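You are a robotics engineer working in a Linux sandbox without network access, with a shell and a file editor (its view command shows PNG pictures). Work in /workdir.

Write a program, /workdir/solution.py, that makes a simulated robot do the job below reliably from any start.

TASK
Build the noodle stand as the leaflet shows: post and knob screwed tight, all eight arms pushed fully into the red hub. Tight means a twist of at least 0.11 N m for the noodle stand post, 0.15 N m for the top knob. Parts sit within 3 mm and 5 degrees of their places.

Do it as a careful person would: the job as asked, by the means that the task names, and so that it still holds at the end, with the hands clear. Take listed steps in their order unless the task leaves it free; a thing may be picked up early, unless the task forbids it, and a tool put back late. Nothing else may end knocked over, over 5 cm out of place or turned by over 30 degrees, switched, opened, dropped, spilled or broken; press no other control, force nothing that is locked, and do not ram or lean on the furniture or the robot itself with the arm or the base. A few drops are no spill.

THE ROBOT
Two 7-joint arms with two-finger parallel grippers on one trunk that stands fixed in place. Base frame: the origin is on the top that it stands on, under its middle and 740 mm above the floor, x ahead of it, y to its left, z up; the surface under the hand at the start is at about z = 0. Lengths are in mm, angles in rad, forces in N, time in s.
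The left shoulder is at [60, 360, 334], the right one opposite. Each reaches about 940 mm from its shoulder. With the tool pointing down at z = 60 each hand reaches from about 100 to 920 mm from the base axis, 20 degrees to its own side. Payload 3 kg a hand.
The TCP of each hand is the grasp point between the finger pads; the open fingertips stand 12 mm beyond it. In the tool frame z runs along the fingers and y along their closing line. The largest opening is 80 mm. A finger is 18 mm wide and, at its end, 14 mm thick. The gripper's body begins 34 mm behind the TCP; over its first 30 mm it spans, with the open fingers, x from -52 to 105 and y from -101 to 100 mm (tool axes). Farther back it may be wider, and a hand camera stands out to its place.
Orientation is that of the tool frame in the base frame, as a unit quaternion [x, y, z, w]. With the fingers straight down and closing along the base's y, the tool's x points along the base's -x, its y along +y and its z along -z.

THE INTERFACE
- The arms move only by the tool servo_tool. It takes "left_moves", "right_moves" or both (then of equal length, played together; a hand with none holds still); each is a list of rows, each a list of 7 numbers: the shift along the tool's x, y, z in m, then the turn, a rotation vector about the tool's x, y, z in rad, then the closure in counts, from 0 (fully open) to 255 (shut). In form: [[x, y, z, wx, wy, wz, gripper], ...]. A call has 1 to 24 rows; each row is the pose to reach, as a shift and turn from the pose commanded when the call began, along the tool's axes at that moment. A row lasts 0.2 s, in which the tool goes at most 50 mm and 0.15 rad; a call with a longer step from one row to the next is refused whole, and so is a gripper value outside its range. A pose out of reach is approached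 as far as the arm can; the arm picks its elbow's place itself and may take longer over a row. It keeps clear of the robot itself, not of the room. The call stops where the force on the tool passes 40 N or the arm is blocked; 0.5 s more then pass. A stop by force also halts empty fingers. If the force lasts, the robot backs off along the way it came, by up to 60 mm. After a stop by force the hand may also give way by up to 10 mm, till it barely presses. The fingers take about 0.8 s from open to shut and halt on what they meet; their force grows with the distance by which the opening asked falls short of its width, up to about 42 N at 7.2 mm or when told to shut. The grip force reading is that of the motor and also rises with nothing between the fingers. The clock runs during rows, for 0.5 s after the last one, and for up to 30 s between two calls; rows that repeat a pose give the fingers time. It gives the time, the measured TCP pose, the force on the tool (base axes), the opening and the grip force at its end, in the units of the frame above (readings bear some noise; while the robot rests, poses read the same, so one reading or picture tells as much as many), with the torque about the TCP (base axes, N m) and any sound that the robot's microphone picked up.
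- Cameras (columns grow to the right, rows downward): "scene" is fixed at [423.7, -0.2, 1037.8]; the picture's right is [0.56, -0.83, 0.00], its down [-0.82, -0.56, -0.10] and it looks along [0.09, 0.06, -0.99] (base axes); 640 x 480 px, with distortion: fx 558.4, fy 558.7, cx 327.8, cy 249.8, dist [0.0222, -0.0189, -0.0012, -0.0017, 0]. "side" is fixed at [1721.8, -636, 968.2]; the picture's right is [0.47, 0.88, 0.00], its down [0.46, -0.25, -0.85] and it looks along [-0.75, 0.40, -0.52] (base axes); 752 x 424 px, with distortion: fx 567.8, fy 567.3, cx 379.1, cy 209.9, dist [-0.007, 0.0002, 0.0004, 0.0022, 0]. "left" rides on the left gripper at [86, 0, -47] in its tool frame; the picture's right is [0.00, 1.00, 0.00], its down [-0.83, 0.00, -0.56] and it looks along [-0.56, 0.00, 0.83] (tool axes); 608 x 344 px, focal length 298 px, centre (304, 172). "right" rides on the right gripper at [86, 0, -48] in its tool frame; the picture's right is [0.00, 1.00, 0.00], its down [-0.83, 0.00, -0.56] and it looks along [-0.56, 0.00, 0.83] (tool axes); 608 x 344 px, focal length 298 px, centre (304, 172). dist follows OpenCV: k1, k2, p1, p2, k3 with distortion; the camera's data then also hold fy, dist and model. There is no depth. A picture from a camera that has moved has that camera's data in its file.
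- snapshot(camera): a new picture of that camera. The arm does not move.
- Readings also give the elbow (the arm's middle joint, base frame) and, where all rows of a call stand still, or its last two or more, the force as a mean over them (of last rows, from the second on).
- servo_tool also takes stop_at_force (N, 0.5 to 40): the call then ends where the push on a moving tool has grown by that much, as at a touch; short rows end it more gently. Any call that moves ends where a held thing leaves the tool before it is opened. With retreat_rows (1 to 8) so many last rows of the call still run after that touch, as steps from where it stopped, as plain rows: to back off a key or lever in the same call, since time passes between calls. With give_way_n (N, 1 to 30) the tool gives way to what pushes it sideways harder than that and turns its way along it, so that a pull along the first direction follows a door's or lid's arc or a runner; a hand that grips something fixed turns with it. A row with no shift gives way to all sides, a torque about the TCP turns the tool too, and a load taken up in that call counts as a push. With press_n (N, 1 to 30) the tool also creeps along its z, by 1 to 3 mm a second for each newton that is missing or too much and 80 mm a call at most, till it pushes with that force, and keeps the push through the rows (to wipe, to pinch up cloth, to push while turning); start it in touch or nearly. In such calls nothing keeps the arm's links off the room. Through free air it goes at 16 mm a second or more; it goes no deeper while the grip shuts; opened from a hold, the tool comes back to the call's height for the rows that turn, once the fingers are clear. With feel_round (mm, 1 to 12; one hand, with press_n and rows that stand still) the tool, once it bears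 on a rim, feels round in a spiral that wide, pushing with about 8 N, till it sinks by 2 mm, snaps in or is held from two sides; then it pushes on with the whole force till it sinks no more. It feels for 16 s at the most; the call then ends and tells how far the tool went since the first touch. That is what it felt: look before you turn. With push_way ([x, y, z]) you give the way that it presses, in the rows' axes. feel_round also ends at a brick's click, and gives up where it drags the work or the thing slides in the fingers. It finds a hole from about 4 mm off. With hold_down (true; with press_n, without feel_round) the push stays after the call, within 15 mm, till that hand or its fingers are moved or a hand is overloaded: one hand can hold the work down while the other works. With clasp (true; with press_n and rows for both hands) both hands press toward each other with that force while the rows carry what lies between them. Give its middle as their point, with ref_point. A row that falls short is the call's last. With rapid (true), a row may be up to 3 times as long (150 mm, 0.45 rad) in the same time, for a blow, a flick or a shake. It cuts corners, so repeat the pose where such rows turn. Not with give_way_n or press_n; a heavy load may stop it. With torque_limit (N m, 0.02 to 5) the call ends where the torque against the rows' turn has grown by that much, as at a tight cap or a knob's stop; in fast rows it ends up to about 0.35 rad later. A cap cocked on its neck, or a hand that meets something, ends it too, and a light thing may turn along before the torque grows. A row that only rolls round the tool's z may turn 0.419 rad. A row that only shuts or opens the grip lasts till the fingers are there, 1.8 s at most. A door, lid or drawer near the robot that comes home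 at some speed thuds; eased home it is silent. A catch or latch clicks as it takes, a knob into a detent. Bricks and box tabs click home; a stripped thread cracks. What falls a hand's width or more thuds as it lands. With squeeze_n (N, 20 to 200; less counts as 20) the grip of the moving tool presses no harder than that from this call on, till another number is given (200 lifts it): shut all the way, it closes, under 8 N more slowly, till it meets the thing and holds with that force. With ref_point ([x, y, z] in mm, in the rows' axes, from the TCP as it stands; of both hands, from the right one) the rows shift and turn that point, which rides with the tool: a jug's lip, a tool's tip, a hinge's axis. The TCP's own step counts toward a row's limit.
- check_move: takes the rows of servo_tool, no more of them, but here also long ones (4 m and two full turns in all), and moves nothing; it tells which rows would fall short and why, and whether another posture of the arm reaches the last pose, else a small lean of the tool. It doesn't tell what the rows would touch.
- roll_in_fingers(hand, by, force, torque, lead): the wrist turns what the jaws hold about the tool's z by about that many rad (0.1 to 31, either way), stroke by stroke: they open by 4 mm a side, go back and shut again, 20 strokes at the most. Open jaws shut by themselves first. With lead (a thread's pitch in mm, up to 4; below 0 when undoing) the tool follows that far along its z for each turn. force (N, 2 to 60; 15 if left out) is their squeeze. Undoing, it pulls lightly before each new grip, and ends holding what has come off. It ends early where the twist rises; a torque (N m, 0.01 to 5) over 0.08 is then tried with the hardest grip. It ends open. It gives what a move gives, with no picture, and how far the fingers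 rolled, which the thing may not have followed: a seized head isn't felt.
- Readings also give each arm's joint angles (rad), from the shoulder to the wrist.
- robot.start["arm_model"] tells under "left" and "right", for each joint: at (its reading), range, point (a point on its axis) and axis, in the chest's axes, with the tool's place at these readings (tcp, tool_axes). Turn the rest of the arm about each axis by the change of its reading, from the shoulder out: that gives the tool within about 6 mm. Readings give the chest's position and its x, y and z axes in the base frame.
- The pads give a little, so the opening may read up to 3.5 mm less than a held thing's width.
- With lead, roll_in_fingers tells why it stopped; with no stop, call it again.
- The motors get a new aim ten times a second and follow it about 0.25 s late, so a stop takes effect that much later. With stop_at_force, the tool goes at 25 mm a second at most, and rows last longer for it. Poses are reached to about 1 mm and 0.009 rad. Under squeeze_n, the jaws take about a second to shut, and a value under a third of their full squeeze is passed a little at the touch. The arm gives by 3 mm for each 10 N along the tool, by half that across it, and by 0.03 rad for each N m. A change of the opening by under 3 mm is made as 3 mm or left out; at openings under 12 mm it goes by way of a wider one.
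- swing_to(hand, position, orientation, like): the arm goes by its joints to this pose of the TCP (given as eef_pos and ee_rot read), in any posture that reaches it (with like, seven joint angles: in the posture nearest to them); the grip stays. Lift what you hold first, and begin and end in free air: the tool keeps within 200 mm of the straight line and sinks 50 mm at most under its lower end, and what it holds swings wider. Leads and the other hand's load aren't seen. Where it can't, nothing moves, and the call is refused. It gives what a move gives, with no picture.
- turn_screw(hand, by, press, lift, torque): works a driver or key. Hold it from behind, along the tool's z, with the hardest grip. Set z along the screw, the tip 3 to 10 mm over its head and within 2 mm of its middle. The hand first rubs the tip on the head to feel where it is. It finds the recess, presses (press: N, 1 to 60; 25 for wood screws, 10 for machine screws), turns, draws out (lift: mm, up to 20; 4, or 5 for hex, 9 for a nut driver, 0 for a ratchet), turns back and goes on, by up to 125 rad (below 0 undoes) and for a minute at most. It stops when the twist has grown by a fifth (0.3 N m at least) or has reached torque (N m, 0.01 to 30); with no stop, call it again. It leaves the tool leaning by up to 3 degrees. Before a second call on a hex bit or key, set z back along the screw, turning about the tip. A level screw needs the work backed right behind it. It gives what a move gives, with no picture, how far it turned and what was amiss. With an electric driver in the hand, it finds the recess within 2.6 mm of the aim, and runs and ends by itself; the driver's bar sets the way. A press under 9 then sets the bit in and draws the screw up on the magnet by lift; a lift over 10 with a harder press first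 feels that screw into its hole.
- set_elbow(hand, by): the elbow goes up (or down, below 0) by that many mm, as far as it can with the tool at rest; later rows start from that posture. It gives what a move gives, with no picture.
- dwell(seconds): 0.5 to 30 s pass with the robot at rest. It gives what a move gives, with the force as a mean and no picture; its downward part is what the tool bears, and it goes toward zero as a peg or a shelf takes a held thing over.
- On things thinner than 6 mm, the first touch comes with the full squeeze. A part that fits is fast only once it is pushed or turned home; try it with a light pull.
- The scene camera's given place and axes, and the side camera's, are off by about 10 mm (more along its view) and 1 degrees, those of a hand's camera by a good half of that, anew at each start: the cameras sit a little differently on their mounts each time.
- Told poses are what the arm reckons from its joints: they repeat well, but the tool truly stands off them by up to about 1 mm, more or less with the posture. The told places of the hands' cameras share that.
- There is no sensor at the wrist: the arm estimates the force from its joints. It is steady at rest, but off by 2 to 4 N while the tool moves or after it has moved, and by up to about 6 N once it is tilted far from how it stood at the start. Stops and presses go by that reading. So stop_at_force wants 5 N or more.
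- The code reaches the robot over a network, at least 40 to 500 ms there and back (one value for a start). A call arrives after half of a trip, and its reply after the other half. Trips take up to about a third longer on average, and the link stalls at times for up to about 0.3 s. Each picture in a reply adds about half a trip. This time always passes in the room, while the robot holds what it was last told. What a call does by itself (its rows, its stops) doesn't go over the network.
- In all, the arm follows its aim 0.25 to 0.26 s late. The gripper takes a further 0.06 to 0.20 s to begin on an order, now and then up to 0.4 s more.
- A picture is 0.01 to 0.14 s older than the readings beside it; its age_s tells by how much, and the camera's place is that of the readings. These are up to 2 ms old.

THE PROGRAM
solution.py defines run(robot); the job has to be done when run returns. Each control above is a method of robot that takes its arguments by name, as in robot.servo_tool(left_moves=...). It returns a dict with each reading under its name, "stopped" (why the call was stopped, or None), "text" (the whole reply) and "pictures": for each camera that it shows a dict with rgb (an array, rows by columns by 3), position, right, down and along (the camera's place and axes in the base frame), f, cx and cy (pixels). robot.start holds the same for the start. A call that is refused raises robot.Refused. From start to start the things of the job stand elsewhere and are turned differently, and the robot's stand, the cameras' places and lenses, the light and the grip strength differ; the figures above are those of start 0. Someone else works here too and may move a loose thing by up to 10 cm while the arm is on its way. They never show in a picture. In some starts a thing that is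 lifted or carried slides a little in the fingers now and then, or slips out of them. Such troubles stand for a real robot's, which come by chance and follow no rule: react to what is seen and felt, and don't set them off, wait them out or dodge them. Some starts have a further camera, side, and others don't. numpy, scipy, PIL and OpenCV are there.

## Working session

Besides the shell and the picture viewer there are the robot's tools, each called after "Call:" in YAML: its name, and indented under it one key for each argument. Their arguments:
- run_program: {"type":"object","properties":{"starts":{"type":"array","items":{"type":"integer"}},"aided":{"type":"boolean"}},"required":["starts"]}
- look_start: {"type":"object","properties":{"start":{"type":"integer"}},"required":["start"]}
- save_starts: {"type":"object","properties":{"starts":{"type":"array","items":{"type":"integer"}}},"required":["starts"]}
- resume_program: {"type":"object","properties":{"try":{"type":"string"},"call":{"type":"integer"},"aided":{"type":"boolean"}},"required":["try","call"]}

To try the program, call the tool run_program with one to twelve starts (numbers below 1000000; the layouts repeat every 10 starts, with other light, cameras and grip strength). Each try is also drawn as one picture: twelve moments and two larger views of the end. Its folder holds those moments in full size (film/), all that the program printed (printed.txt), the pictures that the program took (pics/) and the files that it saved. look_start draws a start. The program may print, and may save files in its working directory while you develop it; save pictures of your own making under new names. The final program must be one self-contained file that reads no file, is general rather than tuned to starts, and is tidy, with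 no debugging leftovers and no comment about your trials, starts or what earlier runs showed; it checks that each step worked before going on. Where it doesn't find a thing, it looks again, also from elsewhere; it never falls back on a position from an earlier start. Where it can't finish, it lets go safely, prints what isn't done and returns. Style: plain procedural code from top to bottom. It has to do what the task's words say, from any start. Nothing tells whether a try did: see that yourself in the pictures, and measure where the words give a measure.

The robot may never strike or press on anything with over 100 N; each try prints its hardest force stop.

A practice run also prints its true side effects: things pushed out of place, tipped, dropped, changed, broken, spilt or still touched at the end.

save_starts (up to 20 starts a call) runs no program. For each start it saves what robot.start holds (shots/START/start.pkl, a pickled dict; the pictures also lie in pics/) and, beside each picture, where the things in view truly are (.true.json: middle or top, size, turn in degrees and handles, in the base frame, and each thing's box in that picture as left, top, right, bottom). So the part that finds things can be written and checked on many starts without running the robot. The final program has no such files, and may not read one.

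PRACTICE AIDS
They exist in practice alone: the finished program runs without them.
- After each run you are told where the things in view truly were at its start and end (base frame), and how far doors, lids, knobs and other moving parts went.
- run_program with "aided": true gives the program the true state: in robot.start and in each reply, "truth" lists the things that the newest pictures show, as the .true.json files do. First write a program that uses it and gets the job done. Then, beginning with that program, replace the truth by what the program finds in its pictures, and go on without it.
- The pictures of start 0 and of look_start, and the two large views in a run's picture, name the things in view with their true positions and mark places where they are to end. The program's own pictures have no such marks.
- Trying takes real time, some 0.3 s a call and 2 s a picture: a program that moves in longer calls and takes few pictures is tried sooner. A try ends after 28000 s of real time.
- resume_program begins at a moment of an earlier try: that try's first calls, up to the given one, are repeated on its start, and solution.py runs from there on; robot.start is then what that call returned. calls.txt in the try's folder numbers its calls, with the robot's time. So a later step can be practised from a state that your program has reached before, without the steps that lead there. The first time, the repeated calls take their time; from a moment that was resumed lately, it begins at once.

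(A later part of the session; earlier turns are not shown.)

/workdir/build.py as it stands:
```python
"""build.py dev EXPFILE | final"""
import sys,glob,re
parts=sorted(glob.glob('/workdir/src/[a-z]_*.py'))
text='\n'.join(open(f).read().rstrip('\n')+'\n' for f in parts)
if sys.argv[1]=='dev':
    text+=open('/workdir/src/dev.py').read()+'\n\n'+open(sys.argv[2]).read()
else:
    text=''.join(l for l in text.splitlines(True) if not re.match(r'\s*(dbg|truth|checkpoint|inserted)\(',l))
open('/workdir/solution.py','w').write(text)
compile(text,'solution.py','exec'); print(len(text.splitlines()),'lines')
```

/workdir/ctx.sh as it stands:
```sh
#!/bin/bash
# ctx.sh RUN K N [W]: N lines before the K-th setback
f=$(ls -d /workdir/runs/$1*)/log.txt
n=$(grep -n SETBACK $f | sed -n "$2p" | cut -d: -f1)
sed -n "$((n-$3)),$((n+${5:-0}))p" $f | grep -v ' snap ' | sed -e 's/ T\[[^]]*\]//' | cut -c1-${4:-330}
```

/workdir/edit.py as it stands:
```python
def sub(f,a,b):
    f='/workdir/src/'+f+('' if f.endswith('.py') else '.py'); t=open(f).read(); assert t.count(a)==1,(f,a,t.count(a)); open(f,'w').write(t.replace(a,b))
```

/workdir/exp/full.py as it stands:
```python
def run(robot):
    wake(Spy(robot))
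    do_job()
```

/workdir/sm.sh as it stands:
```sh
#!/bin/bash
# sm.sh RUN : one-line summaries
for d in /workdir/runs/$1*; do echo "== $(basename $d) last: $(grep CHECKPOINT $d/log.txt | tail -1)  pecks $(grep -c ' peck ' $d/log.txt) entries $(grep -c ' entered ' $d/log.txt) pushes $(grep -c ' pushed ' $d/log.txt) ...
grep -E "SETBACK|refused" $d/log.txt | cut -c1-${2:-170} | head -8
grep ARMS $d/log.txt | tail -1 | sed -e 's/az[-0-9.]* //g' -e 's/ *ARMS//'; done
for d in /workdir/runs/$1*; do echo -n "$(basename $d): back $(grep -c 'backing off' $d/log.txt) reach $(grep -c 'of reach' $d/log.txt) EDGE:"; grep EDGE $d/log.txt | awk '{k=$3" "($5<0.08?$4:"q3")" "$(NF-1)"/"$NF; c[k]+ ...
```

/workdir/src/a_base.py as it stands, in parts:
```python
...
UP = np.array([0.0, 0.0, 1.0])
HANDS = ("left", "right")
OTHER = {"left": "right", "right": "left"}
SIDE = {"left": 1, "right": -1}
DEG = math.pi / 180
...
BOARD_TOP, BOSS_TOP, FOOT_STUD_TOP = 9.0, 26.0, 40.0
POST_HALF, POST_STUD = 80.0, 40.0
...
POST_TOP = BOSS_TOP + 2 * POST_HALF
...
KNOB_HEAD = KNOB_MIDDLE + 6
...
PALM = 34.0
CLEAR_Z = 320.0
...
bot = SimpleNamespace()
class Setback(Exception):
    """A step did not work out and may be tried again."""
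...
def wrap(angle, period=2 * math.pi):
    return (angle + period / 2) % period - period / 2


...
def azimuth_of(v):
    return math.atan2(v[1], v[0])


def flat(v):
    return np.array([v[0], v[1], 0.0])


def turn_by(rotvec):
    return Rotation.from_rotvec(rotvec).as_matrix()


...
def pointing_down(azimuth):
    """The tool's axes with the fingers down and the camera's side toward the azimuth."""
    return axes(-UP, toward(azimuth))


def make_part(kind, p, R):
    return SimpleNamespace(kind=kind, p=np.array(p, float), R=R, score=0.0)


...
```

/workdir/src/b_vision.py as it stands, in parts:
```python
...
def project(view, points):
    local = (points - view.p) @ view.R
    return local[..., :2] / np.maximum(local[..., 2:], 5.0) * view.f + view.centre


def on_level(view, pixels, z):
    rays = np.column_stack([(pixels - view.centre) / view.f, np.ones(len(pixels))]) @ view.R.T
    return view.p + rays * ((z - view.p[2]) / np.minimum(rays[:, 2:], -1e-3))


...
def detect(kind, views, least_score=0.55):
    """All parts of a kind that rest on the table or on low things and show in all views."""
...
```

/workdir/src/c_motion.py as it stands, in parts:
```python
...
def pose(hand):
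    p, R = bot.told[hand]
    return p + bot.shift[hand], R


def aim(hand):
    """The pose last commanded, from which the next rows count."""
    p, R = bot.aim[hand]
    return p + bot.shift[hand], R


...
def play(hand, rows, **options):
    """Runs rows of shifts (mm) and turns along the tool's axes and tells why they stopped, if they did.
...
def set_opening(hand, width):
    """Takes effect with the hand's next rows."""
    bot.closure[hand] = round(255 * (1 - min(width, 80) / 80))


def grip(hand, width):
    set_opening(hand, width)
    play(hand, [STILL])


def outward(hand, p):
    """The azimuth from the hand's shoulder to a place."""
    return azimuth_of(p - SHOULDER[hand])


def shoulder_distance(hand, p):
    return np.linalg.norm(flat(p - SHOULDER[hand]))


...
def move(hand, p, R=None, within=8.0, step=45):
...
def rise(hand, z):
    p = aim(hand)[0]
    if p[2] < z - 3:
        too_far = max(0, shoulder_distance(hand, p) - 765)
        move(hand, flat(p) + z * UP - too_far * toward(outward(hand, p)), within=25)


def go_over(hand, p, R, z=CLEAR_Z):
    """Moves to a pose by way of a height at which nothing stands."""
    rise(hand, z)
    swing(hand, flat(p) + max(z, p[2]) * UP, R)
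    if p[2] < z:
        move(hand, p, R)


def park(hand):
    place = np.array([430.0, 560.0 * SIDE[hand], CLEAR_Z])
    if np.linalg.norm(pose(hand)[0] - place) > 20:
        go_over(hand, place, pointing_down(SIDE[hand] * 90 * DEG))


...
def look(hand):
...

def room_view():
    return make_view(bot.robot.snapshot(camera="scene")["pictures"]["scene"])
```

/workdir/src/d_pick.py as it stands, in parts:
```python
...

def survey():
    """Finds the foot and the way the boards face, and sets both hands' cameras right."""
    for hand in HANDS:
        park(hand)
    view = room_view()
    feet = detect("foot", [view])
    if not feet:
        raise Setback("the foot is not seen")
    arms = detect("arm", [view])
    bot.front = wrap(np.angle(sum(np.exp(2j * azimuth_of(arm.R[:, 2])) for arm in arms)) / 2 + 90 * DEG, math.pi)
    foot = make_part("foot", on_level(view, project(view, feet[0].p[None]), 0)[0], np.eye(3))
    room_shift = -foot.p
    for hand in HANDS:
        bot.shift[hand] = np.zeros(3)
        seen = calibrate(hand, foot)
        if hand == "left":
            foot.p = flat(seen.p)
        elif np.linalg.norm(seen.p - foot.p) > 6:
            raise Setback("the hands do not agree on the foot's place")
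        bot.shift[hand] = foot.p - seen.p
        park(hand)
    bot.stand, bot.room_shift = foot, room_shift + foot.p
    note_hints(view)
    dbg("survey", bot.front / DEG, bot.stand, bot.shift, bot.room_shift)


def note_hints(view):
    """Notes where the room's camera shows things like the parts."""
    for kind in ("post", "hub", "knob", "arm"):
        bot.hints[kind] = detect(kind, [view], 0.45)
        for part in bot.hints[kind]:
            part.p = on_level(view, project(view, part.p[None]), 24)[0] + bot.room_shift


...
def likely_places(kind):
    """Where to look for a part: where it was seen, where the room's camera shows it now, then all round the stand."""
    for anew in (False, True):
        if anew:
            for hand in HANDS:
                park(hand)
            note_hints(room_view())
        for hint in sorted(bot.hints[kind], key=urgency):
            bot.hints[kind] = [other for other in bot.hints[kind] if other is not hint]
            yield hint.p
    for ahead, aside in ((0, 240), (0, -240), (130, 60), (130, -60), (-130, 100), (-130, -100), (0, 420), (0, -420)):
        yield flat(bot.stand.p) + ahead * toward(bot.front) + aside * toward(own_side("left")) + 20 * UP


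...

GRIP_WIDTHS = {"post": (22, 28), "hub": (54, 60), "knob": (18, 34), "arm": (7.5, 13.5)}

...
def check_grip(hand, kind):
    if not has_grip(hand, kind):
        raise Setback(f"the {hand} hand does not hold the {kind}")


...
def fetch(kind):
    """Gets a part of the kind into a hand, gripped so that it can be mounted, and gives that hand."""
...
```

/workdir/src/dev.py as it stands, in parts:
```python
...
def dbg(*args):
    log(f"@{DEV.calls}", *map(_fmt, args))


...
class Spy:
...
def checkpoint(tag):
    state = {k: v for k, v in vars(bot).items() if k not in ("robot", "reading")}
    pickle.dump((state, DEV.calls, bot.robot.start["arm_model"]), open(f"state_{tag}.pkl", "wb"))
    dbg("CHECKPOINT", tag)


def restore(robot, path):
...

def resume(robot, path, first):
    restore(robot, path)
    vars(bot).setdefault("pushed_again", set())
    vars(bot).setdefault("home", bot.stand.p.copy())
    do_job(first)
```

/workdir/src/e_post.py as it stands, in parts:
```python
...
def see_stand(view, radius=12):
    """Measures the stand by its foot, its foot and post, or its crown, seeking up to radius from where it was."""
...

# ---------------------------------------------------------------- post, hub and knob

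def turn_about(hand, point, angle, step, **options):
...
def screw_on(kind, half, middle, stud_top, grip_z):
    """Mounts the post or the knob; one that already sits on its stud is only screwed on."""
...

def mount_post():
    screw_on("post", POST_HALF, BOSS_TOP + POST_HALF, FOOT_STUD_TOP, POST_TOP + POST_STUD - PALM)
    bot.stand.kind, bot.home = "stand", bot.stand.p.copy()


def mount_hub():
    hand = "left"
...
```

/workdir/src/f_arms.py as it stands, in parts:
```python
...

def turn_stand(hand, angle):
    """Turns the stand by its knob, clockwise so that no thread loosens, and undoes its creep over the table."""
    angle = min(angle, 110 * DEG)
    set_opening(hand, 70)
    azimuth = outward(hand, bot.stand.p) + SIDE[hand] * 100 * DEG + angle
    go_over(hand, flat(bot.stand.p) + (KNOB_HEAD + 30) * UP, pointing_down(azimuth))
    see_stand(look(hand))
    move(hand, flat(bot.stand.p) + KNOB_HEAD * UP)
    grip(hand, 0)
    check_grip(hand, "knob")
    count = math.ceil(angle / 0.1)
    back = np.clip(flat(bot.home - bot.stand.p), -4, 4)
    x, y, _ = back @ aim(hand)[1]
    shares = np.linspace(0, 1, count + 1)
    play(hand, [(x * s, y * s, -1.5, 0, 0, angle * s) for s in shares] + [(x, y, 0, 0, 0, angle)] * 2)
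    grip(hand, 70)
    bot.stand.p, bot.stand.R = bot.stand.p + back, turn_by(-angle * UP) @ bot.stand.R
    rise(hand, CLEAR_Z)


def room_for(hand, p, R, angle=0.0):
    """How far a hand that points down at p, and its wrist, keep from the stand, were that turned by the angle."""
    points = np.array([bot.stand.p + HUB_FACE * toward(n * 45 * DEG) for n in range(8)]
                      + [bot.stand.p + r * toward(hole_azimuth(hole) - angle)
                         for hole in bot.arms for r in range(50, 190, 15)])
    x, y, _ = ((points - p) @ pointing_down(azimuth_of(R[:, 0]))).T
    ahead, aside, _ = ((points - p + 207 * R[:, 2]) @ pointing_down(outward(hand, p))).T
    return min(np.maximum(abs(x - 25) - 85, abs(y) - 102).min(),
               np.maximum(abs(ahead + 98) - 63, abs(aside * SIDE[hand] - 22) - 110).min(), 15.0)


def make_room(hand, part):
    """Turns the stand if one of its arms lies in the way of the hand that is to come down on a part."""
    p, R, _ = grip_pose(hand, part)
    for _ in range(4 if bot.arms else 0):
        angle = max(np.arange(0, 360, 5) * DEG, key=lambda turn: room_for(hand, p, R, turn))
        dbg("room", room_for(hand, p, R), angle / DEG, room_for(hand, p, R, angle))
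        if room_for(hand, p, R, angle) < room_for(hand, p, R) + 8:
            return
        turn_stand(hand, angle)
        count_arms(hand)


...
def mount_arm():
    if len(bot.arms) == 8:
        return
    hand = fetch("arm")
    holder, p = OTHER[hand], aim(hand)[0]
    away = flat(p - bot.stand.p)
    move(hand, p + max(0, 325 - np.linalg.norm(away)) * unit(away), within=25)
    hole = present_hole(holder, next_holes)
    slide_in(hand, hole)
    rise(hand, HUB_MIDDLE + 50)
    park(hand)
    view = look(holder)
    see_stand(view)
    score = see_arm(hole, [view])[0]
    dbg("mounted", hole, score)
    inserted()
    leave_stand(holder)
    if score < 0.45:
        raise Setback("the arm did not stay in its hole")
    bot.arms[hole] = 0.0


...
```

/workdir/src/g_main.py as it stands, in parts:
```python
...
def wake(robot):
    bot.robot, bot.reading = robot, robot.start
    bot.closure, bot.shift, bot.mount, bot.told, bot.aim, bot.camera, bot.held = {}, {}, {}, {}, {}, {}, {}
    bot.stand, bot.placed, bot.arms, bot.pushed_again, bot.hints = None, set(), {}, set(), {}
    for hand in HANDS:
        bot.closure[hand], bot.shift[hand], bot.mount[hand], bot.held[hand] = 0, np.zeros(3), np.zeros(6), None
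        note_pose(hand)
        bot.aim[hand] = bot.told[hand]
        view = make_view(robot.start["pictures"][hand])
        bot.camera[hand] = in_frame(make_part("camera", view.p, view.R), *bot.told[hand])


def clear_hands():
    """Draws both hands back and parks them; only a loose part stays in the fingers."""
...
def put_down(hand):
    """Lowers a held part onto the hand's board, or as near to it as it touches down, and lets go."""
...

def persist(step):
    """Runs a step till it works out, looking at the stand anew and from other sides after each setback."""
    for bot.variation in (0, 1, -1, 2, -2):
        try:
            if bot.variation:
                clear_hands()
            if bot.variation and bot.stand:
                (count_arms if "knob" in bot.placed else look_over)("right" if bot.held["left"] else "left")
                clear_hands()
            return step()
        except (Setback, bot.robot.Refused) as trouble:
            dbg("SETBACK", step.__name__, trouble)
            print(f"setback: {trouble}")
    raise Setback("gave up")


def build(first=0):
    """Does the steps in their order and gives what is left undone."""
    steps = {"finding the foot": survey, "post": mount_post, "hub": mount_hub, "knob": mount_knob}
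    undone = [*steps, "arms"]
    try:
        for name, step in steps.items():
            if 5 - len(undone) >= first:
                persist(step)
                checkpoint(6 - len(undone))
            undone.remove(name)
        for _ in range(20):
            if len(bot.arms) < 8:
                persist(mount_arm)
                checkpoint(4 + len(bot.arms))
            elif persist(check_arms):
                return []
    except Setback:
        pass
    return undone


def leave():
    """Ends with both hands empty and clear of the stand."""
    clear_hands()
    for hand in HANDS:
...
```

```bash
cd /workdir && grep -h -o "heard: [a-z ,]*" runs/03[5-9]*/log.txt runs/04*/log.txt | sort | uniq -c; grep -h " twist " runs/039*/log.txt | awk '{printf "%s ",$3}'; echo; python3 - <<'E'
from edit import sub
sub('d_pick','''def survey():
    """Finds the foot and the way the boards face, and sets both hands' cameras right."""
    for hand in HANDS:
        park(hand)
    view = room_view()
    feet = detect("foot", [view])
    if not feet:
        raise Setback("the foot is not seen")
    arms = detect("arm", [view])
    bot.front = wrap(np.angle(sum(np.exp(2j * azimuth_of(arm.R[:, 2])) for arm in arms)) / 2 + 90 * DEG, math.pi)
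    foot = make_part("foot", on_level(view, project(view, feet[0].p[None]), 0)[0], np.eye(3))
    room_shift = -foot.p
    for hand in HANDS:
''','''def foot_in(view):
    feet = detect("foot", [view])
    if not feet:
        raise Setback("the foot is not seen")
    return on_level(view, project(view, feet[0].p[None]), 0)[0]


def survey():
    """Finds the foot and the way the boards face, and sets all cameras right by the foot."""
    view = room_view()
    foot = make_part("foot", foot_in(view), np.eye(3))
    arms = detect("arm", [view])
    bot.front = wrap(np.angle(sum(np.exp(2j * azimuth_of(arm.R[:, 2])) for arm in arms)) / 2 + 90 * DEG, math.pi)
    if bot.home is None:
        bot.home = foot.p
    for hand in HANDS:
''')
sub('d_pick','''    bot.stand, bot.room_shift = foot, room_shift + foot.p
    note_hints(view)
    dbg("survey", bot.front / DEG, bot.stand, bot.shift, bot.room_shift)
''','''    view = room_view()
    bot.room_shift = foot.p - foot_in(view)
    bot.stand, bot.home = foot, bot.home + bot.room_shift
    note_hints(view)
    dbg("survey", bot.front / DEG, bot.stand, bot.shift, bot.room_shift, bot.home)
''')
sub('d_pick','''        if anew:
            for hand in HANDS:
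                park(hand)
            note_hints(room_view())
''','''        if anew:
            note_hints(room_view())
''')
sub('c_motion','''def room_view():
''','''def room_view():
    for hand in HANDS:
        park(hand)
''')
sub('d_pick','''GRIP_WIDTHS = {"post": (22, 28),''','''GRIP_WIDTHS = {"foot": (3, 14), "post": (22, 28),''')

sub('f_arms','''def turn_stand(hand, angle):
    """Turns the stand by its knob, clockwise so that no thread loosens, and undoes its creep over the table."""
    angle = min(angle, 110 * DEG)
    set_opening(hand, 70)
    azimuth = outward(hand, bot.stand.p) + SIDE[hand] * 100 * DEG + angle
    go_over(hand, flat(bot.stand.p) + (KNOB_HEAD + 30) * UP, pointing_down(azimuth))
    see_stand(look(hand))
    move(hand, flat(bot.stand.p) + KNOB_HEAD * UP)
    grip(hand, 0)
    check_grip(hand, "knob")
    count = math.ceil(angle / 0.1)
    back = np.clip(flat(bot.home - bot.stand.p), -4, 4)
    x, y, _ = back @ aim(hand)[1]
    shares = np.linspace(0, 1, count + 1)
    play(hand, [(x * s, y * s, -1.5, 0, 0, angle * s) for s in shares] + [(x, y, 0, 0, 0, angle)] * 2)
    grip(hand, 70)
    bot.stand.p, bot.stand.R = bot.stand.p + back, turn_by(-angle * UP) @ bot.stand.R
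    rise(hand, CLEAR_Z)


''','')
sub('e_post','''# ---------------------------------------------------------------- post, hub and knob
''','''def turn_stand(hand, angle):
    """Turns the stand by its top, clockwise so that no thread loosens, and draws it to where it first stood."""
    top, z = ("knob", KNOB_HEAD) if "knob" in bot.placed else ("foot", FOOT_STUD_TOP + 1)
    angle = min(angle, 110 * DEG)
    set_opening(hand, 70)
    azimuth = outward(hand, bot.stand.p) + SIDE[hand] * 100 * DEG + angle
    go_over(hand, flat(bot.stand.p) + max(z + 30, 150) * UP, pointing_down(azimuth))
    see_stand(look(hand))
    move(hand, flat(bot.stand.p) + z * UP)
    grip(hand, 0)
    check_grip(hand, top)
    back = np.clip(flat(bot.home - bot.stand.p), -100, 100)
    x, y, _ = back @ aim(hand)[1]
    shares = np.linspace(0, 1, math.ceil(max(angle / 0.1, np.linalg.norm(back) / 7, 1)) + 1)
    stopped = play(hand, [(x * s, y * s, -1.5, 0, 0, angle * s) for s in shares] + [(x, y, 0, 0, 0, angle)] * 2)
    grip(hand, 70)
    bot.stand.p[:2], bot.stand.R = pose(hand)[0][:2], turn_by(-angle * UP) @ bot.stand.R
    if stopped:
        bot.home = bot.stand.p.copy()
    rise(hand, CLEAR_Z)


def bring_back():
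    """If someone has moved the stand, a free hand draws it back to where both hands reach it well."""
    distances = {hand: shoulder_distance(hand, bot.stand.p) for hand in HANDS if not bot.held[hand]}
    hand = min(distances, key=distances.get)
    if np.linalg.norm(flat(bot.home - bot.stand.p)) > 25 and distances[hand] < 770:
        park(OTHER[hand])
        turn_stand(hand, 0.0)
        park(hand)


# ---------------------------------------------------------------- post, hub and knob
''')
sub('e_post','''def mount_post():
    screw_on("post", POST_HALF, BOSS_TOP + POST_HALF, FOOT_STUD_TOP, POST_TOP + POST_STUD - PALM)
    bot.stand.kind, bot.home = "stand", bot.stand.p.copy()
''','''def mount_post():
    if "post" not in bot.placed:
        bring_back()
    screw_on("post", POST_HALF, BOSS_TOP + POST_HALF, FOOT_STUD_TOP, POST_TOP + POST_STUD - PALM)
    bot.stand.kind = "stand"
''')
sub('f_arms','''    for _ in range(4 if bot.arms else 0):
        angle = max(np.arange(0, 360, 5) * DEG, key=lambda turn: room_for(hand, p, R, turn))
        dbg("room", room_for(hand, p, R), angle / DEG, room_for(hand, p, R, angle))
        if room_for(hand, p, R, angle) < room_for(hand, p, R) + 8:
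            return
''','''    for _ in range(4 if bot.arms else 0):
        angle = max(np.arange(0, 360, 5) * DEG, key=lambda turn: room_for(hand, p, R, turn))
        dbg("room", room_for(hand, p, R), angle / DEG, room_for(hand, p, R, angle))
        if room_for(hand, p, R, angle) < -10:
            raise Setback(f"the {part.kind} lies too near the stand")
        if room_for(hand, p, R, angle) < room_for(hand, p, R) + 8:
            return
''')
sub('f_arms','''    if len(bot.arms) == 8:
        return
    hand = fetch("arm")
''','''    if len(bot.arms) == 8:
        return
    bring_back()
    hand = fetch("arm")
''')
t=open('/workdir/src/g_main.py').read()
i=t.index('def persist(step)')
t=t[:i]+'''def persist(step):
    """Runs a step till it works out, looking at the stand anew and from other sides after each setback."""
    for attempt, bot.variation in enumerate((0, 1, -1, 2, -2, 0, 1)):
        try:
            if attempt:
                clear_hands()
            if attempt and bot.stand and step is not leave:
                (count_arms if "knob" in bot.placed else look_over)("right" if bot.held["left"] else "left")
                clear_hands()
            return step()
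        except (Setback, bot.robot.Refused) as trouble:
            dbg("SETBACK", step.__name__, trouble)
            print(f"setback: {trouble}")
    raise Setback("no attempt worked out")


def mount_arms():
    for _ in range(20):
        if len(bot.arms) < 8:
            persist(mount_arm)
            checkpoint(4 + len(bot.arms))
        elif persist(check_arms):
            return
    raise Setback("the arms do not stay in")


def leave():
    """Ends with both hands empty and clear of the stand."""
    clear_hands()
    for hand in HANDS:
        if bot.held[hand]:
            put_down(hand)
            park(hand)


def run(robot):
    wake(robot)
    undone = ["finding the foot", "post", "hub", "knob", "arms"]
    try:
        for step in (survey, mount_post, mount_hub, mount_knob):
            persist(step)
            undone.pop(0)
            checkpoint(5 - len(undone))
        mount_arms()
        print("the stand is built")
    except Setback:
        print(f"not done: {', '.join(undone)} ({len(bot.arms)} of 8 arms are in)")
    try:
        persist(leave)
    except Setback:
        print("not done: clearing the hands")
    checkpoint(13)
'''
t=t.replace('bot.stand, bot.placed, bot.arms, bot.pushed_again, bot.hints = None, set(), {}, set(), {}','bot.stand, bot.home, bot.placed, bot.arms, bot.pushed_again, bot.hints = None, None, set(), {}, set(), {}')
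open('/workdir/src/g_main.py','w').write(t)
t=open('/workdir/src/dev.py').read()
i=t.index('def resume(')
t=t[:i]+'''real_run = run


def resume(robot, path, first):
    def skip():
        pass
    restore(robot, path)
    globals()["wake"] = lambda robot: None
    keep = checkpoint
    globals()["checkpoint"] = lambda tag: keep(tag) if tag > first else None
    for name in ("survey", "mount_post", "mount_hub", "mount_knob")[:first]:
        globals()[name] = skip
    real_run(robot)
'''
open('/workdir/src/dev.py','w').write(t)
open('/workdir/exp/full.py','w').write('def run(robot):\n    real_run(Spy(robot))\n')
E
python3 build.py dev exp/full.py
```

```text
      1 heard: thud
      1 heard: thud, thud
-0.020 -0.010 0.270 -0.010 0.050 -0.010 0.020 -0.030 0.040 0.320 -0.010 -0.030 0.230 -0.030 -0.030 -0.010 0.020 0.040 -0.010 0.280 0.010 -0.020 0.340 0.010 -0.020 -0.020 0.010 0.010 0.010 0.450 0.010 0.030 -0.090 0.350 -0.090 0.030 0.040 -0.020 -0.020 0.050 0.460 
1620 lines
```

Call:
run_program:
  starts: [9,30,31,32,33,34]
  aided: true

```text
start 9: the program ran to its end; ended at 1013 s after 736 calls; force stops 0; side effects: none; picture: runs/042_start9/film.png
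truly, at the start (base frame, mm): noodle stand foot middle [582.0, -100.0, 20.0], turned 108.0 degrees; arm hub middle [437.0, 113.0, 22.0], turned 75.0 degrees; drying arm middle [621.0, -371.0, 23.0], turned 0.0 degrees; drying arm middle [579.0, -371.0, 23.0], turned 0.0 degrees; drying arm middle [537.0, -371.0, 23.0], turned 0.0 degrees; drying arm middle [495.0, -371.0, 23.0], turned 0.0 degrees; drying arm middle [621.0, 151.0, 23.0], turned -180.0 degrees; drying arm middle [579.0, 151.0, 23.0], turned -180.0 degrees; drying arm middle [537.0, 151.0, 23.0], turned -180.0 degrees; drying arm middle [495.0, 151.0, 23.0], turned -180.0 degrees; noodle stand post middle [434.0, -380.0, 30.0], turned 0.0 degrees; top knob middle [455.0, 219.0, 28.0], turned 100.0 degrees; right noodle board middle [515.0, 155.0, 11.0], turned 90.0 degrees; left noodle board middle [515.0, -375.0, 13.0], turned 90.0 degrees
truly, at the end (base frame, mm): noodle stand foot middle [580.0, -97.0, 20.0], turned -160.0 degrees; arm hub middle [580.0, -97.0, 199.0], turned -84.0 degrees; drying arm middle [485.0, -106.0, 196.0], turned -95.0 degrees; drying arm middle [571.0, -2.0, 196.0], turned 175.0 degrees; drying arm middle [591.0, -192.0, 196.0], turned -163.0 degrees; drying arm middle [675.0, -87.0, 196.0], turned -73.0 degrees; drying arm middle [521.0, -171.0, 196.0], turned -28.0 degrees; drying arm middle [506.0, -37.0, 196.0], turned -118.0 degrees; drying arm middle [656.0, -155.0, 196.0], turned 63.0 degrees; drying arm middle [639.0, -22.0, 196.0], turned 153.0 degrees; noodle stand post middle [580.0, -97.0, 126.0], turned -40.0 degrees; top knob middle [580.0, -97.0, 231.0], turned 45.0 degrees; left noodle board middle [511.0, -375.0, 13.0], turned 90.0 degrees; small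 yellow t-shirt middle [167.0, -579.0, 38.0], its own corners (two of the hem, then the upper outer ends) [[167.0, -568.0, 27.0], [153.0, -586.0, 5.0], [226.0, -602.0, 5.0], [85.0, -620.0, 7.0]], the middle of its top edge [160.0, -641.0, 5.0], 18% lying open; ironing basket middle [170.0, -587.0, 23.0], turned -180.0 degrees
the stand is built

start 30: the program ran to its end; ended at 1408 s after 926 calls; force stops 0; side effects: none; picture: runs/042_start30/film.png
truly, at the start (base frame, mm): noodle stand foot middle [434.0, -7.0, 20.0], turned 112.0 degrees; arm hub middle [242.0, 79.0, 22.0], turned 135.0 degrees; drying arm middle [695.0, -112.0, 23.0], turned 48.0 degrees; drying arm middle [666.0, -143.0, 23.0], turned 48.0 degrees; drying arm middle [638.0, -174.0, 23.0], turned 48.0 degrees; drying arm middle [610.0, -205.0, 23.0], turned 48.0 degrees; drying arm middle [332.0, 263.0, 23.0], turned -135.0 degrees; drying arm middle [302.0, 233.0, 23.0], turned -135.0 degrees; drying arm middle [273.0, 204.0, 23.0], turned -135.0 degrees; drying arm middle [243.0, 174.0, 23.0], turned -135.0 degrees; noodle stand post middle [575.0, -256.0, 30.0], turned 48.0 degrees; top knob middle [166.0, 183.0, 28.0], turned -173.0 degrees; left noodle board middle [626.0, -193.0, 13.0], turned 138.0 degrees; noodle stand leaflet middle [234.0, -226.0, 133.0], turned 123.0 degrees; right noodle board middle [254.0, 191.0, 11.0], turned 135.0 degrees
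truly, at the end (base frame, mm): noodle stand foot middle [434.0, -6.0, 20.0], turned 112.0 degrees; arm hub middle [434.0, -6.0, 199.0], turned -134.0 degrees; drying arm middle [502.0, -73.0, 196.0], turned 35.0 degrees; drying arm middle [368.0, -74.0, 196.0], turned -55.0 degrees; drying arm middle [501.0, 62.0, 196.0], turned 125.0 degrees; drying arm middle [366.0, 60.0, 196.0], turned -145.0 degrees; drying arm middle [530.0, -5.0, 196.0], turned -78.0 degrees; drying arm middle [436.0, -102.0, 196.0], turned -168.0 degrees; drying arm middle [339.0, -8.0, 196.0], turned 102.0 degrees; drying arm middle [433.0, 89.0, 196.0], turned 11.0 degrees; noodle stand post middle [434.0, -6.0, 126.0], turned -136.0 degrees; top knob middle [434.0, -6.0, 231.0], turned -89.0 degrees; small yellow t-shirt middle [528.0, -574.0, 38.0], its own corners (two of the hem, then the upper outer ends) [[519.0, -566.0, 27.0], [523.0, -589.0, 5.0], [585.0, -548.0, 5.0], [499.0, -661.0, 7.0]], the middle of its top edge [566.0, -622.0, 5.0], 18% lying open; ironing basket middle [536.0, -577.0, 23.0], turned -135.0 degrees
setback: the views of the foot do not agree
setback: the arm is not seen in the right hand
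setback: the arm is not seen in the right hand
setback: the arm does not go into the hole
the stand is built

start 31: the program ran to its end; ended at 1417 s after 886 calls; force stops 0; side effects: none; picture: runs/042_start31/film.png
truly, at the start (base frame, mm): noodle stand foot middle [466.0, 20.0, 20.0], turned -125.0 degrees; arm hub middle [204.0, 63.0, 22.0], turned -148.0 degrees; drying arm middle [694.0, -102.0, 23.0], turned 48.0 degrees; drying arm middle [666.0, -133.0, 23.0], turned 48.0 degrees; drying arm middle [638.0, -164.0, 23.0], turned 48.0 degrees; drying arm middle [610.0, -195.0, 23.0], turned 48.0 degrees; drying arm middle [328.0, 257.0, 23.0], turned -136.0 degrees; drying arm middle [298.0, 227.0, 23.0], turned -136.0 degrees; drying arm middle [268.0, 198.0, 23.0], turned -136.0 degrees; drying arm middle [238.0, 168.0, 23.0], turned -136.0 degrees; noodle stand post middle [576.0, -247.0, 30.0], turned 48.0 degrees; top knob middle [117.0, 148.0, 28.0], turned -59.0 degrees; left noodle board middle [626.0, -183.0, 13.0], turned 138.0 degrees; noodle stand leaflet middle [344.0, -260.0, 133.0], turned 134.0 degrees; right noodle board middle [250.0, 185.0, 11.0], turned 134.0 degrees
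truly, at the end (base frame, mm): noodle stand foot middle [465.0, 21.0, 20.0], turned -122.0 degrees; arm hub middle [465.0, 22.0, 199.0], turned -38.0 degrees; drying arm middle [406.0, -53.0, 196.0], turned -49.0 degrees; drying arm middle [391.0, 82.0, 196.0], turned -139.0 degrees; drying arm middle [524.0, 97.0, 196.0], turned 131.0 degrees; drying arm middle [539.0, -37.0, 196.0], turned 41.0 degrees; drying arm middle [477.0, -73.0, 196.0], turned -162.0 degrees; drying arm middle [560.0, 34.0, 196.0], turned -72.0 degrees; drying arm middle [454.0, 117.0, 196.0], turned 17.0 degrees; drying arm middle [370.0, 11.0, 196.0], turned 107.0 degrees; noodle stand post middle [465.0, 21.0, 126.0], turned -128.0 degrees; top knob middle [465.0, 21.0, 231.0], turned 57.0 degrees; small yellow t-shirt middle [528.0, -574.0, 38.0], its own corners (two of the hem, then the upper outer ends) [[519.0, -566.0, 27.0], [523.0, -589.0, 5.0], [585.0, -548.0, 5.0], [499.0, -661.0, 7.0]], the middle of its top edge [566.0, -622.0, 5.0], 18% lying open; ironing basket middle [536.0, -577.0, 23.0], turned -135.0 degrees; noodle stand leaflet middle [344.0, -260.0, 133.0], turned 134.0 degrees
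the stand is built

start 32: the program ran to its end; ended at 1529 s after 974 calls; force stops 0; side effects: none; picture: runs/042_start32/film.png
truly, at the start (base frame, mm): noodle stand foot middle [572.0, -129.0, 20.0], turned 12.0 degrees; arm hub middle [404.0, 126.0, 22.0], turned 178.0 degrees; drying arm middle [627.0, -393.0, 23.0], turned -1.0 degrees; drying arm middle [585.0, -392.0, 23.0], turned -1.0 degrees; drying arm middle [543.0, -391.0, 23.0], turned -1.0 degrees; drying arm middle [501.0, -390.0, 23.0], turned -1.0 degrees; drying arm middle [619.0, 148.0, 23.0], turned -180.0 degrees; drying arm middle [577.0, 148.0, 23.0], turned -180.0 degrees; drying arm middle [535.0, 148.0, 23.0], turned -180.0 degrees; drying arm middle [493.0, 148.0, 23.0], turned -180.0 degrees; noodle stand post middle [440.0, -398.0, 30.0], turned -1.0 degrees; top knob middle [418.0, 270.0, 28.0], turned -94.0 degrees; left noodle board middle [521.0, -395.0, 13.0], turned 89.0 degrees; right noodle board middle [513.0, 152.0, 11.0], turned 90.0 degrees
truly, at the end (base frame, mm): noodle stand foot middle [572.0, -132.0, 20.0], turned 101.0 degrees; arm hub middle [573.0, -131.0, 199.0], turned 11.0 degrees; drying arm middle [591.0, -225.0, 196.0], turned 0.0 degrees; drying arm middle [555.0, -37.0, 196.0], turned 179.0 degrees; drying arm middle [479.0, -149.0, 196.0], turned -90.0 degrees; drying arm middle [666.0, -113.0, 196.0], turned 90.0 degrees; drying arm middle [651.0, -184.0, 196.0], turned 67.0 degrees; drying arm middle [494.0, -78.0, 196.0], turned -113.0 degrees; drying arm middle [520.0, -210.0, 196.0], turned -23.0 degrees; drying arm middle [626.0, -52.0, 196.0], turned 157.0 degrees; noodle stand post middle [572.0, -132.0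, 126.0], turned -45.0 degrees; top knob middle [572.0, -132.0, 231.0], turned -143.0 degrees; left noodle board middle [523.0, -395.0, 13.0], turned 89.0 degrees; small yellow t-shirt middle [167.0, -580.0, 38.0], its own corners (two of the hem, then the upper outer ends) [[166.0, -568.0, 27.0], [153.0, -586.0, 5.0], [226.0, -602.0, 5.0], [85.0, -620.0, 7.0]], the middle of its top edge [160.0, -641.0, 5.0], 18% lying open; ironing basket middle [170.0, -587.0, 23.0], turned 180.0 degrees
setback: the post does not get tight
setback: the knob is no longer where it was
setback: the left hand does not reach [ 215. -169.  279.]
setback: the left hand does not reach [678. -86. 425.]
the stand is built

start 33: the program ran to its end; ended at 995 s after 705 calls; force stops 0; side effects: none; picture: runs/042_start33/film.png
truly, at the start (base frame, mm): noodle stand foot middle [475.0, -120.0, 20.0], turned 82.0 degrees; arm hub middle [427.0, 85.0, 22.0], turned 90.0 degrees; drying arm middle [609.0, -372.0, 23.0], turned 2.0 degrees; drying arm middle [567.0, -374.0, 23.0], turned 2.0 degrees; drying arm middle [525.0, -375.0, 23.0], turned 2.0 degrees; drying arm middle [483.0, -376.0, 23.0], turned 2.0 degrees; drying arm middle [621.0, 151.0, 23.0], turned 180.0 degrees; drying arm middle [579.0, 151.0, 23.0], turned 180.0 degrees; drying arm middle [537.0, 151.0, 23.0], turned 180.0 degrees; drying arm middle [495.0, 151.0, 23.0], turned 180.0 degrees; noodle stand post middle [422.0, -387.0, 30.0], turned 2.0 degrees; top knob middle [409.0, 176.0, 28.0], turned 72.0 degrees; right noodle board middle [515.0, 155.0, 11.0], turned 90.0 degrees; left noodle board middle [503.0, -380.0, 13.0], turned 92.0 degrees; noodle stand leaflet middle [186.0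, -11.0, 133.0], turned 84.0 degrees
truly, at the end (base frame, mm): noodle stand foot middle [474.0, -118.0, 20.0], turned -159.0 degrees; arm hub middle [474.0, -118.0, 199.0], turned -59.0 degrees; drying arm middle [566.0, -142.0, 196.0], turned 65.0 degrees; drying arm middle [450.0, -210.0, 196.0], turned -25.0 degrees; drying arm middle [382.0, -94.0, 196.0], turned -115.0 degrees; drying arm middle [497.0, -25.0, 196.0], turned 155.0 degrees; drying arm middle [556.0, -69.0, 196.0], turned 131.0 degrees; drying arm middle [523.0, -200.0, 196.0], turned 41.0 degrees; drying arm middle [392.0, -166.0, 196.0], turned -49.0 degrees; drying arm middle [426.0, -36.0, 196.0], turned -139.0 degrees; noodle stand post middle [474.0, -118.0, 126.0], turned -22.0 degrees; top knob middle [474.0, -118.0, 231.0], turned 34.0 degrees; left noodle board middle [505.0, -380.0, 13.0], turned 92.0 degrees; small yellow t-shirt middle [167.0, -579.0, 38.0], its own corners (two of the hem, then the upper outer ends) [[167.0, -568.0, 27.0], [153.0, -586.0, 5.0], [226.0, -602.0, 5.0], [85.0, -620.0, 7.0]], the middle of its top edge [160.0, -641.0, 5.0], 18% lying open; ironing basket middle [170.0, -587.0, 23.0], turned -180.0 degrees
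the stand is built

start 34: the program ran to its end; ended at 1090 s after 785 calls; force stops 0; side effects: none; picture: runs/042_start34/film.png
truly, at the start (base frame, mm): noodle stand foot middle [488.0, -119.0, 20.0], turned -86.0 degrees; arm hub middle [397.0, 48.0, 22.0], turned -140.0 degrees; drying arm middle [617.0, -361.0, 23.0], turned 5.0 degrees; drying arm middle [576.0, -364.0, 23.0], turned 5.0 degrees; drying arm middle [534.0, -367.0, 23.0], turned 5.0 degrees; drying arm middle [492.0, -371.0, 23.0], turned 5.0 degrees; drying arm middle [621.0, 151.0, 23.0], turned 180.0 degrees; drying arm middle [579.0, 151.0, 23.0], turned 180.0 degrees; drying arm middle [537.0, 151.0, 23.0], turned 180.0 degrees; drying arm middle [495.0, 151.0, 23.0], turned 180.0 degrees; noodle stand post middle [432.0, -385.0, 30.0], turned 5.0 degrees; top knob middle [321.0, 201.0, 19.0], turned 171.0 degrees; left noodle board middle [512.0, -373.0, 13.0], turned 95.0 degrees; right noodle board middle [515.0, 155.0, 11.0], turned 90.0 degrees; noodle stand leaflet middle [226.0, -29.0, 133.0], turned 92.0 degrees
truly, at the end (base frame, mm): noodle stand foot middle [487.0, -121.0, 20.0], turned 30.0 degrees; arm hub middle [487.0, -120.0, 199.0], turned 75.0 degrees; drying arm middle [579.0, -145.0, 196.0], turned 64.0 degrees; drying arm middle [462.0, -212.0, 196.0], turned -26.0 degrees; drying arm middle [511.0, -28.0, 196.0], turned 154.0 degrees; drying arm middle [395.0, -96.0, 196.0], turned -116.0 degrees; drying arm middle [569.0, -72.0, 196.0], turned 131.0 degrees; drying arm middle [535.0, -202.0, 196.0], turned 41.0 degrees; drying arm middle [405.0, -169.0, 196.0], turned -49.0 degrees; drying arm middle [439.0, -38.0, 196.0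], turned -139.0 degrees; noodle stand post middle [487.0, -121.0, 126.0], turned -22.0 degrees; top knob middle [487.0, -121.0, 231.0], turned -160.0 degrees; left noodle board middle [511.0, -373.0, 13.0], turned 94.0 degrees; small yellow t-shirt middle [167.0, -580.0, 38.0], its own corners (two of the hem, then the upper outer ends) [[166.0, -568.0, 27.0], [153.0, -586.0, 5.0], [226.0, -602.0, 5.0], [85.0, -620.0, 7.0]], the middle of its top edge [160.0, -641.0, 5.0], 18% lying open; ironing basket middle [170.0, -587.0, 23.0], turned 180.0 degrees
setback: the arm does not go into the hole
setback: the arm does not go into the hole
the stand is built
```

```bash
cd /workdir && ./sm.sh 042 200
```

```text
== 042_start30 last: @926 CHECKPOINT 13  pecks 3 entries 9 pushes 8 butts 0
@18 SETBACK survey the views of the foot do not agree
@377 SETBACK mount_arm the arm is not seen in the right hand
@473 SETBACK mount_arm the arm is not seen in the right hand
@671 SETBACK mount_arm the arm does not go into the hole
 hub [434.  -6. 199.] -134.0 0 | r95.5 z196 t92; r94.8 z196 t92; r95.5 z196 t92; r94.8 z196 t92; r96.0 z196 t92; r96.0 z196 t92; r95.0 z196 t92; r95.0 z196 t92
== 042_start31 last: @886 CHECKPOINT 13  pecks 3 entries 8 pushes 8 butts 0
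 hub [465.  22. 199.] -38.0 0 | r95.4 z196 t92; r95.3 z196 t92; r95.4 z196 t92; r94.6 z196 t92; r95.8 z196 t92; r95.8 z196 t92; r95.6 z196 t92; r95.6 z196 t92
== 042_start32 last: @972 CHECKPOINT 13  pecks 3 entries 8 pushes 8 butts 0
@186 SETBACK mount_post the post does not get tight
@286 SETBACK mount_knob the knob is no longer where it was
@308 swing refused left [ 214.52 -169.42  320.  ] it found no way there; nothing moved
@310 SETBACK mount_knob the left hand does not reach [ 215. -169.  279.]
@435 swing refused left [678.27 -85.65 425.28] it found no way there; nothing moved
@437 SETBACK mount_knob the left hand does not reach [678. -86. 425.]
 hub [ 573. -131.  199.] 11.0 0 | r95.7 z196 t92; r95.7 z196 t92; r95.7 z196 t92; r94.7 z196 t92; r94.3 z196 t92; r95.1 z196 t92; r95.1 z196 t92; r95.1 z196 t92
== 042_start33 last: @705 CHECKPOINT 13  pecks 3 entries 8 pushes 8 butts 0
 hub [ 474. -118.  199.] -59.0 0 | r95.1 z196 t92; r95.1 z196 t92; r95.1 z196 t92; r95.8 z196 t92; r95.5 z196 t92; r95.5 z196 t92; r95.0 z196 t92; r95.0 z196 t92
== 042_start34 last: @785 CHECKPOINT 13  pecks 3 entries 10 pushes 8 butts 0
@335 SETBACK mount_arm the arm does not go into the hole
@432 SETBACK mount_arm the arm does not go into the hole
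 hub [ 487. -120.  199.] 75.0 0 | r95.3 z196 t92; r95.3 z196 t92; r95.1 z196 t92; r95.1 z196 t92; r95.0 z196 t92; r95.0 z196 t92; r95.5 z196 t92; r95.0 z196 t92
== 042_start9 last: @736 CHECKPOINT 13  pecks 5 entries 8 pushes 8 butts 0
 hub [580. -97. 199.] -84.0 0 | r95.4 z196 t92; r95.4 z196 t92; r95.6 z196 t92; r95.5 z196 t92; r94.6 z196 t92; r95.3 z196 t92; r95.6 z196 t92; r95.4 z196 t92
042_start30: back 0 reach 1 EDGE: left j4 take/rise x5; left q3 take/go_over x1; right q3 fetch/pass_across x8; right j7 fetch/pass_across x4; left j4 fetch/take x8; left j4 look_round/look_from x1; left j7 start_thread/turn_about x1; left q3 let_go/grip x1; right q3 close_on/grip x4; left j4 take/go_over x4; left q3 pass_across/withdraw x4; left q3 fetch/pass_across x1; left j7 fetch/pass_across x3; left j7 let_go/grip x4; left q3 fetch/take x3;
042_start31: back 0 reach 1 EDGE: left j4 take/rise x5; right q3 fetch/pass_across x4; right j7 fetch/pass_across x8; left j4 fetch/take x9; left j4 look_round/look_from x1; left j7 start_thread/turn_about x1; left q3 let_go/grip x3; right q3 close_on/grip x4; left j4 take/go_over x5; left q3 pass_across/withdraw x4; left q3 fetch/take x2; left q3 fetch/pass_across x3; left j7 fetch/pass_across x1; left j7 let_go/grip x2;
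042_start32: back 0 reach 3 EDGE:
042_start33: back 0 reach 0 EDGE: left q3 screw_home/rise x1; left q3 go_over/rise x1;
042_start34: back 0 reach 0 EDGE: left j4 take/rise x1; left q3 screw_home/rise x1; left j4 fetch/take x2; left q3 go_over/rise x1; left q3 let_go/grip x1; left j4 take/go_over x1; left q3 pass_across/withdraw x1; left q3 fetch/pass_across x1;
042_start9: back 0 reach 0 EDGE:
```

```bash
cd /workdir && grep -E "twist|started|peck|height|truth|SETBACK" runs/042_start32/log.txt | head -60 | cut -c1-170; ./ctx.sh 042_start32 1 8 330
```

```text
      truth noodle stand post [572.0, -158.0, 209.0] 84.0 1 [109.0, 309.0]
@75 peck [0. 0. 0.] [ 1.77  1.1  30.9 ]
@77 started <post [574.1, -129.5, 109.9] z[-0.005, -0.004, 1.0] s0.00>
@84 twist -0.010
@90 twist -0.020
@96 twist -0.010
@102 twist -0.090
@108 twist 0.200
@114 twist 0.170
@120 twist 0.140
@126 twist 0.110
@132 twist 0.180
@138 twist 0.170
@144 twist 0.100
@150 twist 0.120
@156 twist 0.090
@162 twist 0.090
@168 twist 0.140
@174 twist 0.150
@180 twist 0.100
@186 twist 0.100
@186 SETBACK mount_post the post does not get tight
@200 height <post [579.5, -131.6, 105.2] z[0.0, -0.0, 1.0] s0.41> -0.775
      truth noodle stand post [580.0, -131.0, 126.0] -140.0 0 [26.0, 226.0]
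@209 twist 0.120
@215 twist 0.160
@221 twist 0.200
@227 twist 0.180
@233 twist 0.290
@239 height <post [583.2, -132.3, 105.5] z[-0.0, -0.0, 1.0] s0.39> -0.458
      truth noodle stand post [583.0, -132.0, 126.0] -146.0 0 [26.0, 226.0]
@265 peck [0. 0. 0.] [  0.35   0.04 191.04]
@274 height <hub [584.0, -132.9, 198.4] yaw0.4 s0.98> -0.597
      truth arm hub [584.0, -132.0, 199.0] -90.0 0 [186.0, 212.0]
@286 SETBACK mount_knob the knob is no longer where it was
@310 SETBACK mount_knob the left hand does not reach [ 215. -169.  279.]
@345 peck [0. 0. 0.] [ -0.36  -0.44 220.91]
@347 started <knob [585.4, -133.0, 238.9] z[-0.005, 0.008, 1.0] s0.00>
@354 twist -0.010
@360 twist -0.030
@366 twist 0.020
@372 twist 0.000
@378 twist 0.010
@384 twist 0.010
@391 twist 0.160
@397 twist 0.130
@404 twist 0.100
@411 twist 0.010
@419 twist 0.210
@426 twist 0.200
@433 twist 0.260
@437 SETBACK mount_knob the left hand does not reach [678. -86. 425.]
@451 height <knob [595.7, -136.0, 231.1] z[0.0, 0.0, 1.0] s0.91> 0.074
      truth top knob [596.0, -135.0, 231.0] 106.0 0 [212.0, 250.0]
@460 twist 0.250
@466 height <knob [601.2, -139.0, 231.1] z[0.0, 0.0, 1.0] s0.86> 0.102
      truth top knob [601.0, -138.0, 231.0] 96.0 0 [212.0, 250.0]
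@180 twist 0.100
   181 311.5 l1 [578.2, -132.9, 191.7] F[-1.7, -2.1, 7.0] w37.2 q-0.065,0.042,1.014,1.679  | 
   182 312.4 l1 [578.5, -133.3, 191.5] F[3.1, -0.8, 7.1] w37.2 q-0.098,0.066,1.009,1.866  | 
   183 313.4 l1 [578.6, -133.3, 191.5] F[2.5, -0.5, 5.9] w37.2 q-0.098,0.066,1.011,1.866  | 
   184 314.5 l1 [578.2, -133.5, 191.6] F[2.6, -0.9, 5.7] w25.3 q-0.094,0.073,1.011,1.861  | 
   185 317.3 l10 [578.0, -133.6, 191.5] F[-1.7, 0.1, 11.9] w25.3 q-0.061,0.051,1.002,1.679 {'press_n': 13} | 
   186 318.9 l1 [577.9, -133.7, 191.7] F[0.9, -1.1, -1.8] w37.2 q-0.061,0.049,1.002,1.679  | 
@186 twist 0.100
@186 SETBACK mount_post the post does not get tight
```

```bash
cd /workdir && awk '/^@28[0-9] |^@29[0-9] |^@3[0-9][0-9] |^@4[0-4][0-9] /' runs/042_start32/log.txt | grep -v -E "twist|peck" | cut -c1-230 | head -50; ./ctx.sh 042_start32 4 8 330
```

```text
@284 take 120 <knob [418.2, 270.1, 28.3] z[-0.0, -0.0, 1.0] s0.75>
@286 take 45 <knob [418.3, 270.1, 28.6] z[-0.0, -0.0, 1.0] s0.01>
@286 SETBACK mount_knob the knob is no longer where it was
@293 stand <crown [583.8, -132.4, 199.0] yaw-0.2 s0.87>
@301 seek [249.97 117.6   24.  ] []
@307 seek [273.22  13.12  24.  ] []
@308 swing refused left [ 214.52 -169.42  320.  ] it found no way there; nothing moved
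@310 SETBACK mount_knob the left hand does not reach [ 215. -169.  279.]
@315 stand <crown [584.0, -132.8, 199.1] yaw0.1 s0.84>
@324 seek [453.1  216.17  24.  ] [<knob [453.6, 217.0, 27.3] z[-0.0, -0.0, 1.0] s0.87>]
@329 take 120 <knob [453.5, 217.3, 28.4] z[-0.0, -0.0, 1.0] s0.78>
@331 take 45 <knob [453.8, 217.4, 29.4] z[0.0, 0.0, 1.0] s0.79>
@337 held <knob [0.4, 0.0, 6.9] z[-0.002, -0.002, -1.0] s0.00> -> <knob [0.5, -0.3, 6.7] z[0.043, 0.001, -0.999] s0.91> TRUE [ 1.  -0.1  8. ] t0
@340 stand <crown [583.6, -132.7, 199.7] yaw-0.1 s0.82>
@341 held <knob [0.5, -0.3, 6.7] z[0.043, 0.001, -0.999] s0.91> -> <knob [0.8, -0.2, 6.5] z[0.047, 0.002, -0.999] s0.91> TRUE [-0.1 -0.6  8. ] t2
@343 stand <crown [583.8, -132.8, 199.7] yaw-0.1 s0.75>
@347 started <knob [585.4, -133.0, 238.9] z[-0.005, 0.008, 1.0] s0.00>
@435 swing refused left [678.27 -85.65 425.28] it found no way there; nothing moved
@437 SETBACK mount_knob the left hand does not reach [678. -86. 425.]
@442 stand <crown [596.5, -136.4, 199.0] yaw-13.0 s0.80>
@444 stand <crown [596.9, -136.5, 199.0] yaw-13.7 s0.77>
@444 count [[0, 0.030, 18.000], [1, 0.030, 18.000], [2, 0.020, 18.000], [3, 0.010, 18.000], [4, 0.050, 18.000], [5, 0.030, 18.000], [6, 0.210, 4.500], [7, 0.050, 18.000]]
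@449 stand <crown [596.6, -136.9, 199.0] yaw-13.2 s0.75>
   432 740.0 l10 [594.6, -138.0, 230.6] F[-2.1, -0.8, 13.5] w30.8 q-0.045,0.03,1.117,1.684 {'press_n': 13} | 
   433 741.5 l1 [594.4, -137.9, 230.5] F[0.1, -2.0, -2.1] w42.7 q-0.045,0.03,1.115,1.682  | 
@433 twist 0.260
   434 742.7 l2 [594.9, -137.0, 309.6] F[0.0, -0.9, -1.9] w42.7 q-0.044,0.028,1.299,1.676  | 
   435 743.7 l1 [594.4, -137.4, 318.8] F[-1.3, -2.7, -2.5] w42.7 q-0.044,0.026,1.319,1.676  | 
@435 swing refused left [678.27 -85.65 425.28] it found no way there; nothing moved
   436 749.5 l24 [660.8, -94.7, 404.1] F[-0.5, -0.1, -2.4] w42.7 q0.23,-0.195,1.756,-1.232  | left hand out of reach, approached as far as the arm can: row 24 (row 24: the arm is stretched; short by 4.0 mm and 0.052 rad)
   437 750.4 l6 [660.8, -94.3, 404.7] F[1.9, -2.0, -2.3] w42.7 q0.22,-0.192,1.78,-1.29  | left hand out of reach, approached as far as the arm can: row 1 (row 1: the arm is stretched; short by 3.0 mm and 0.052 rad)
@437 SETBACK mount_knob the left hand does not reach [678. -86. 425.]
```

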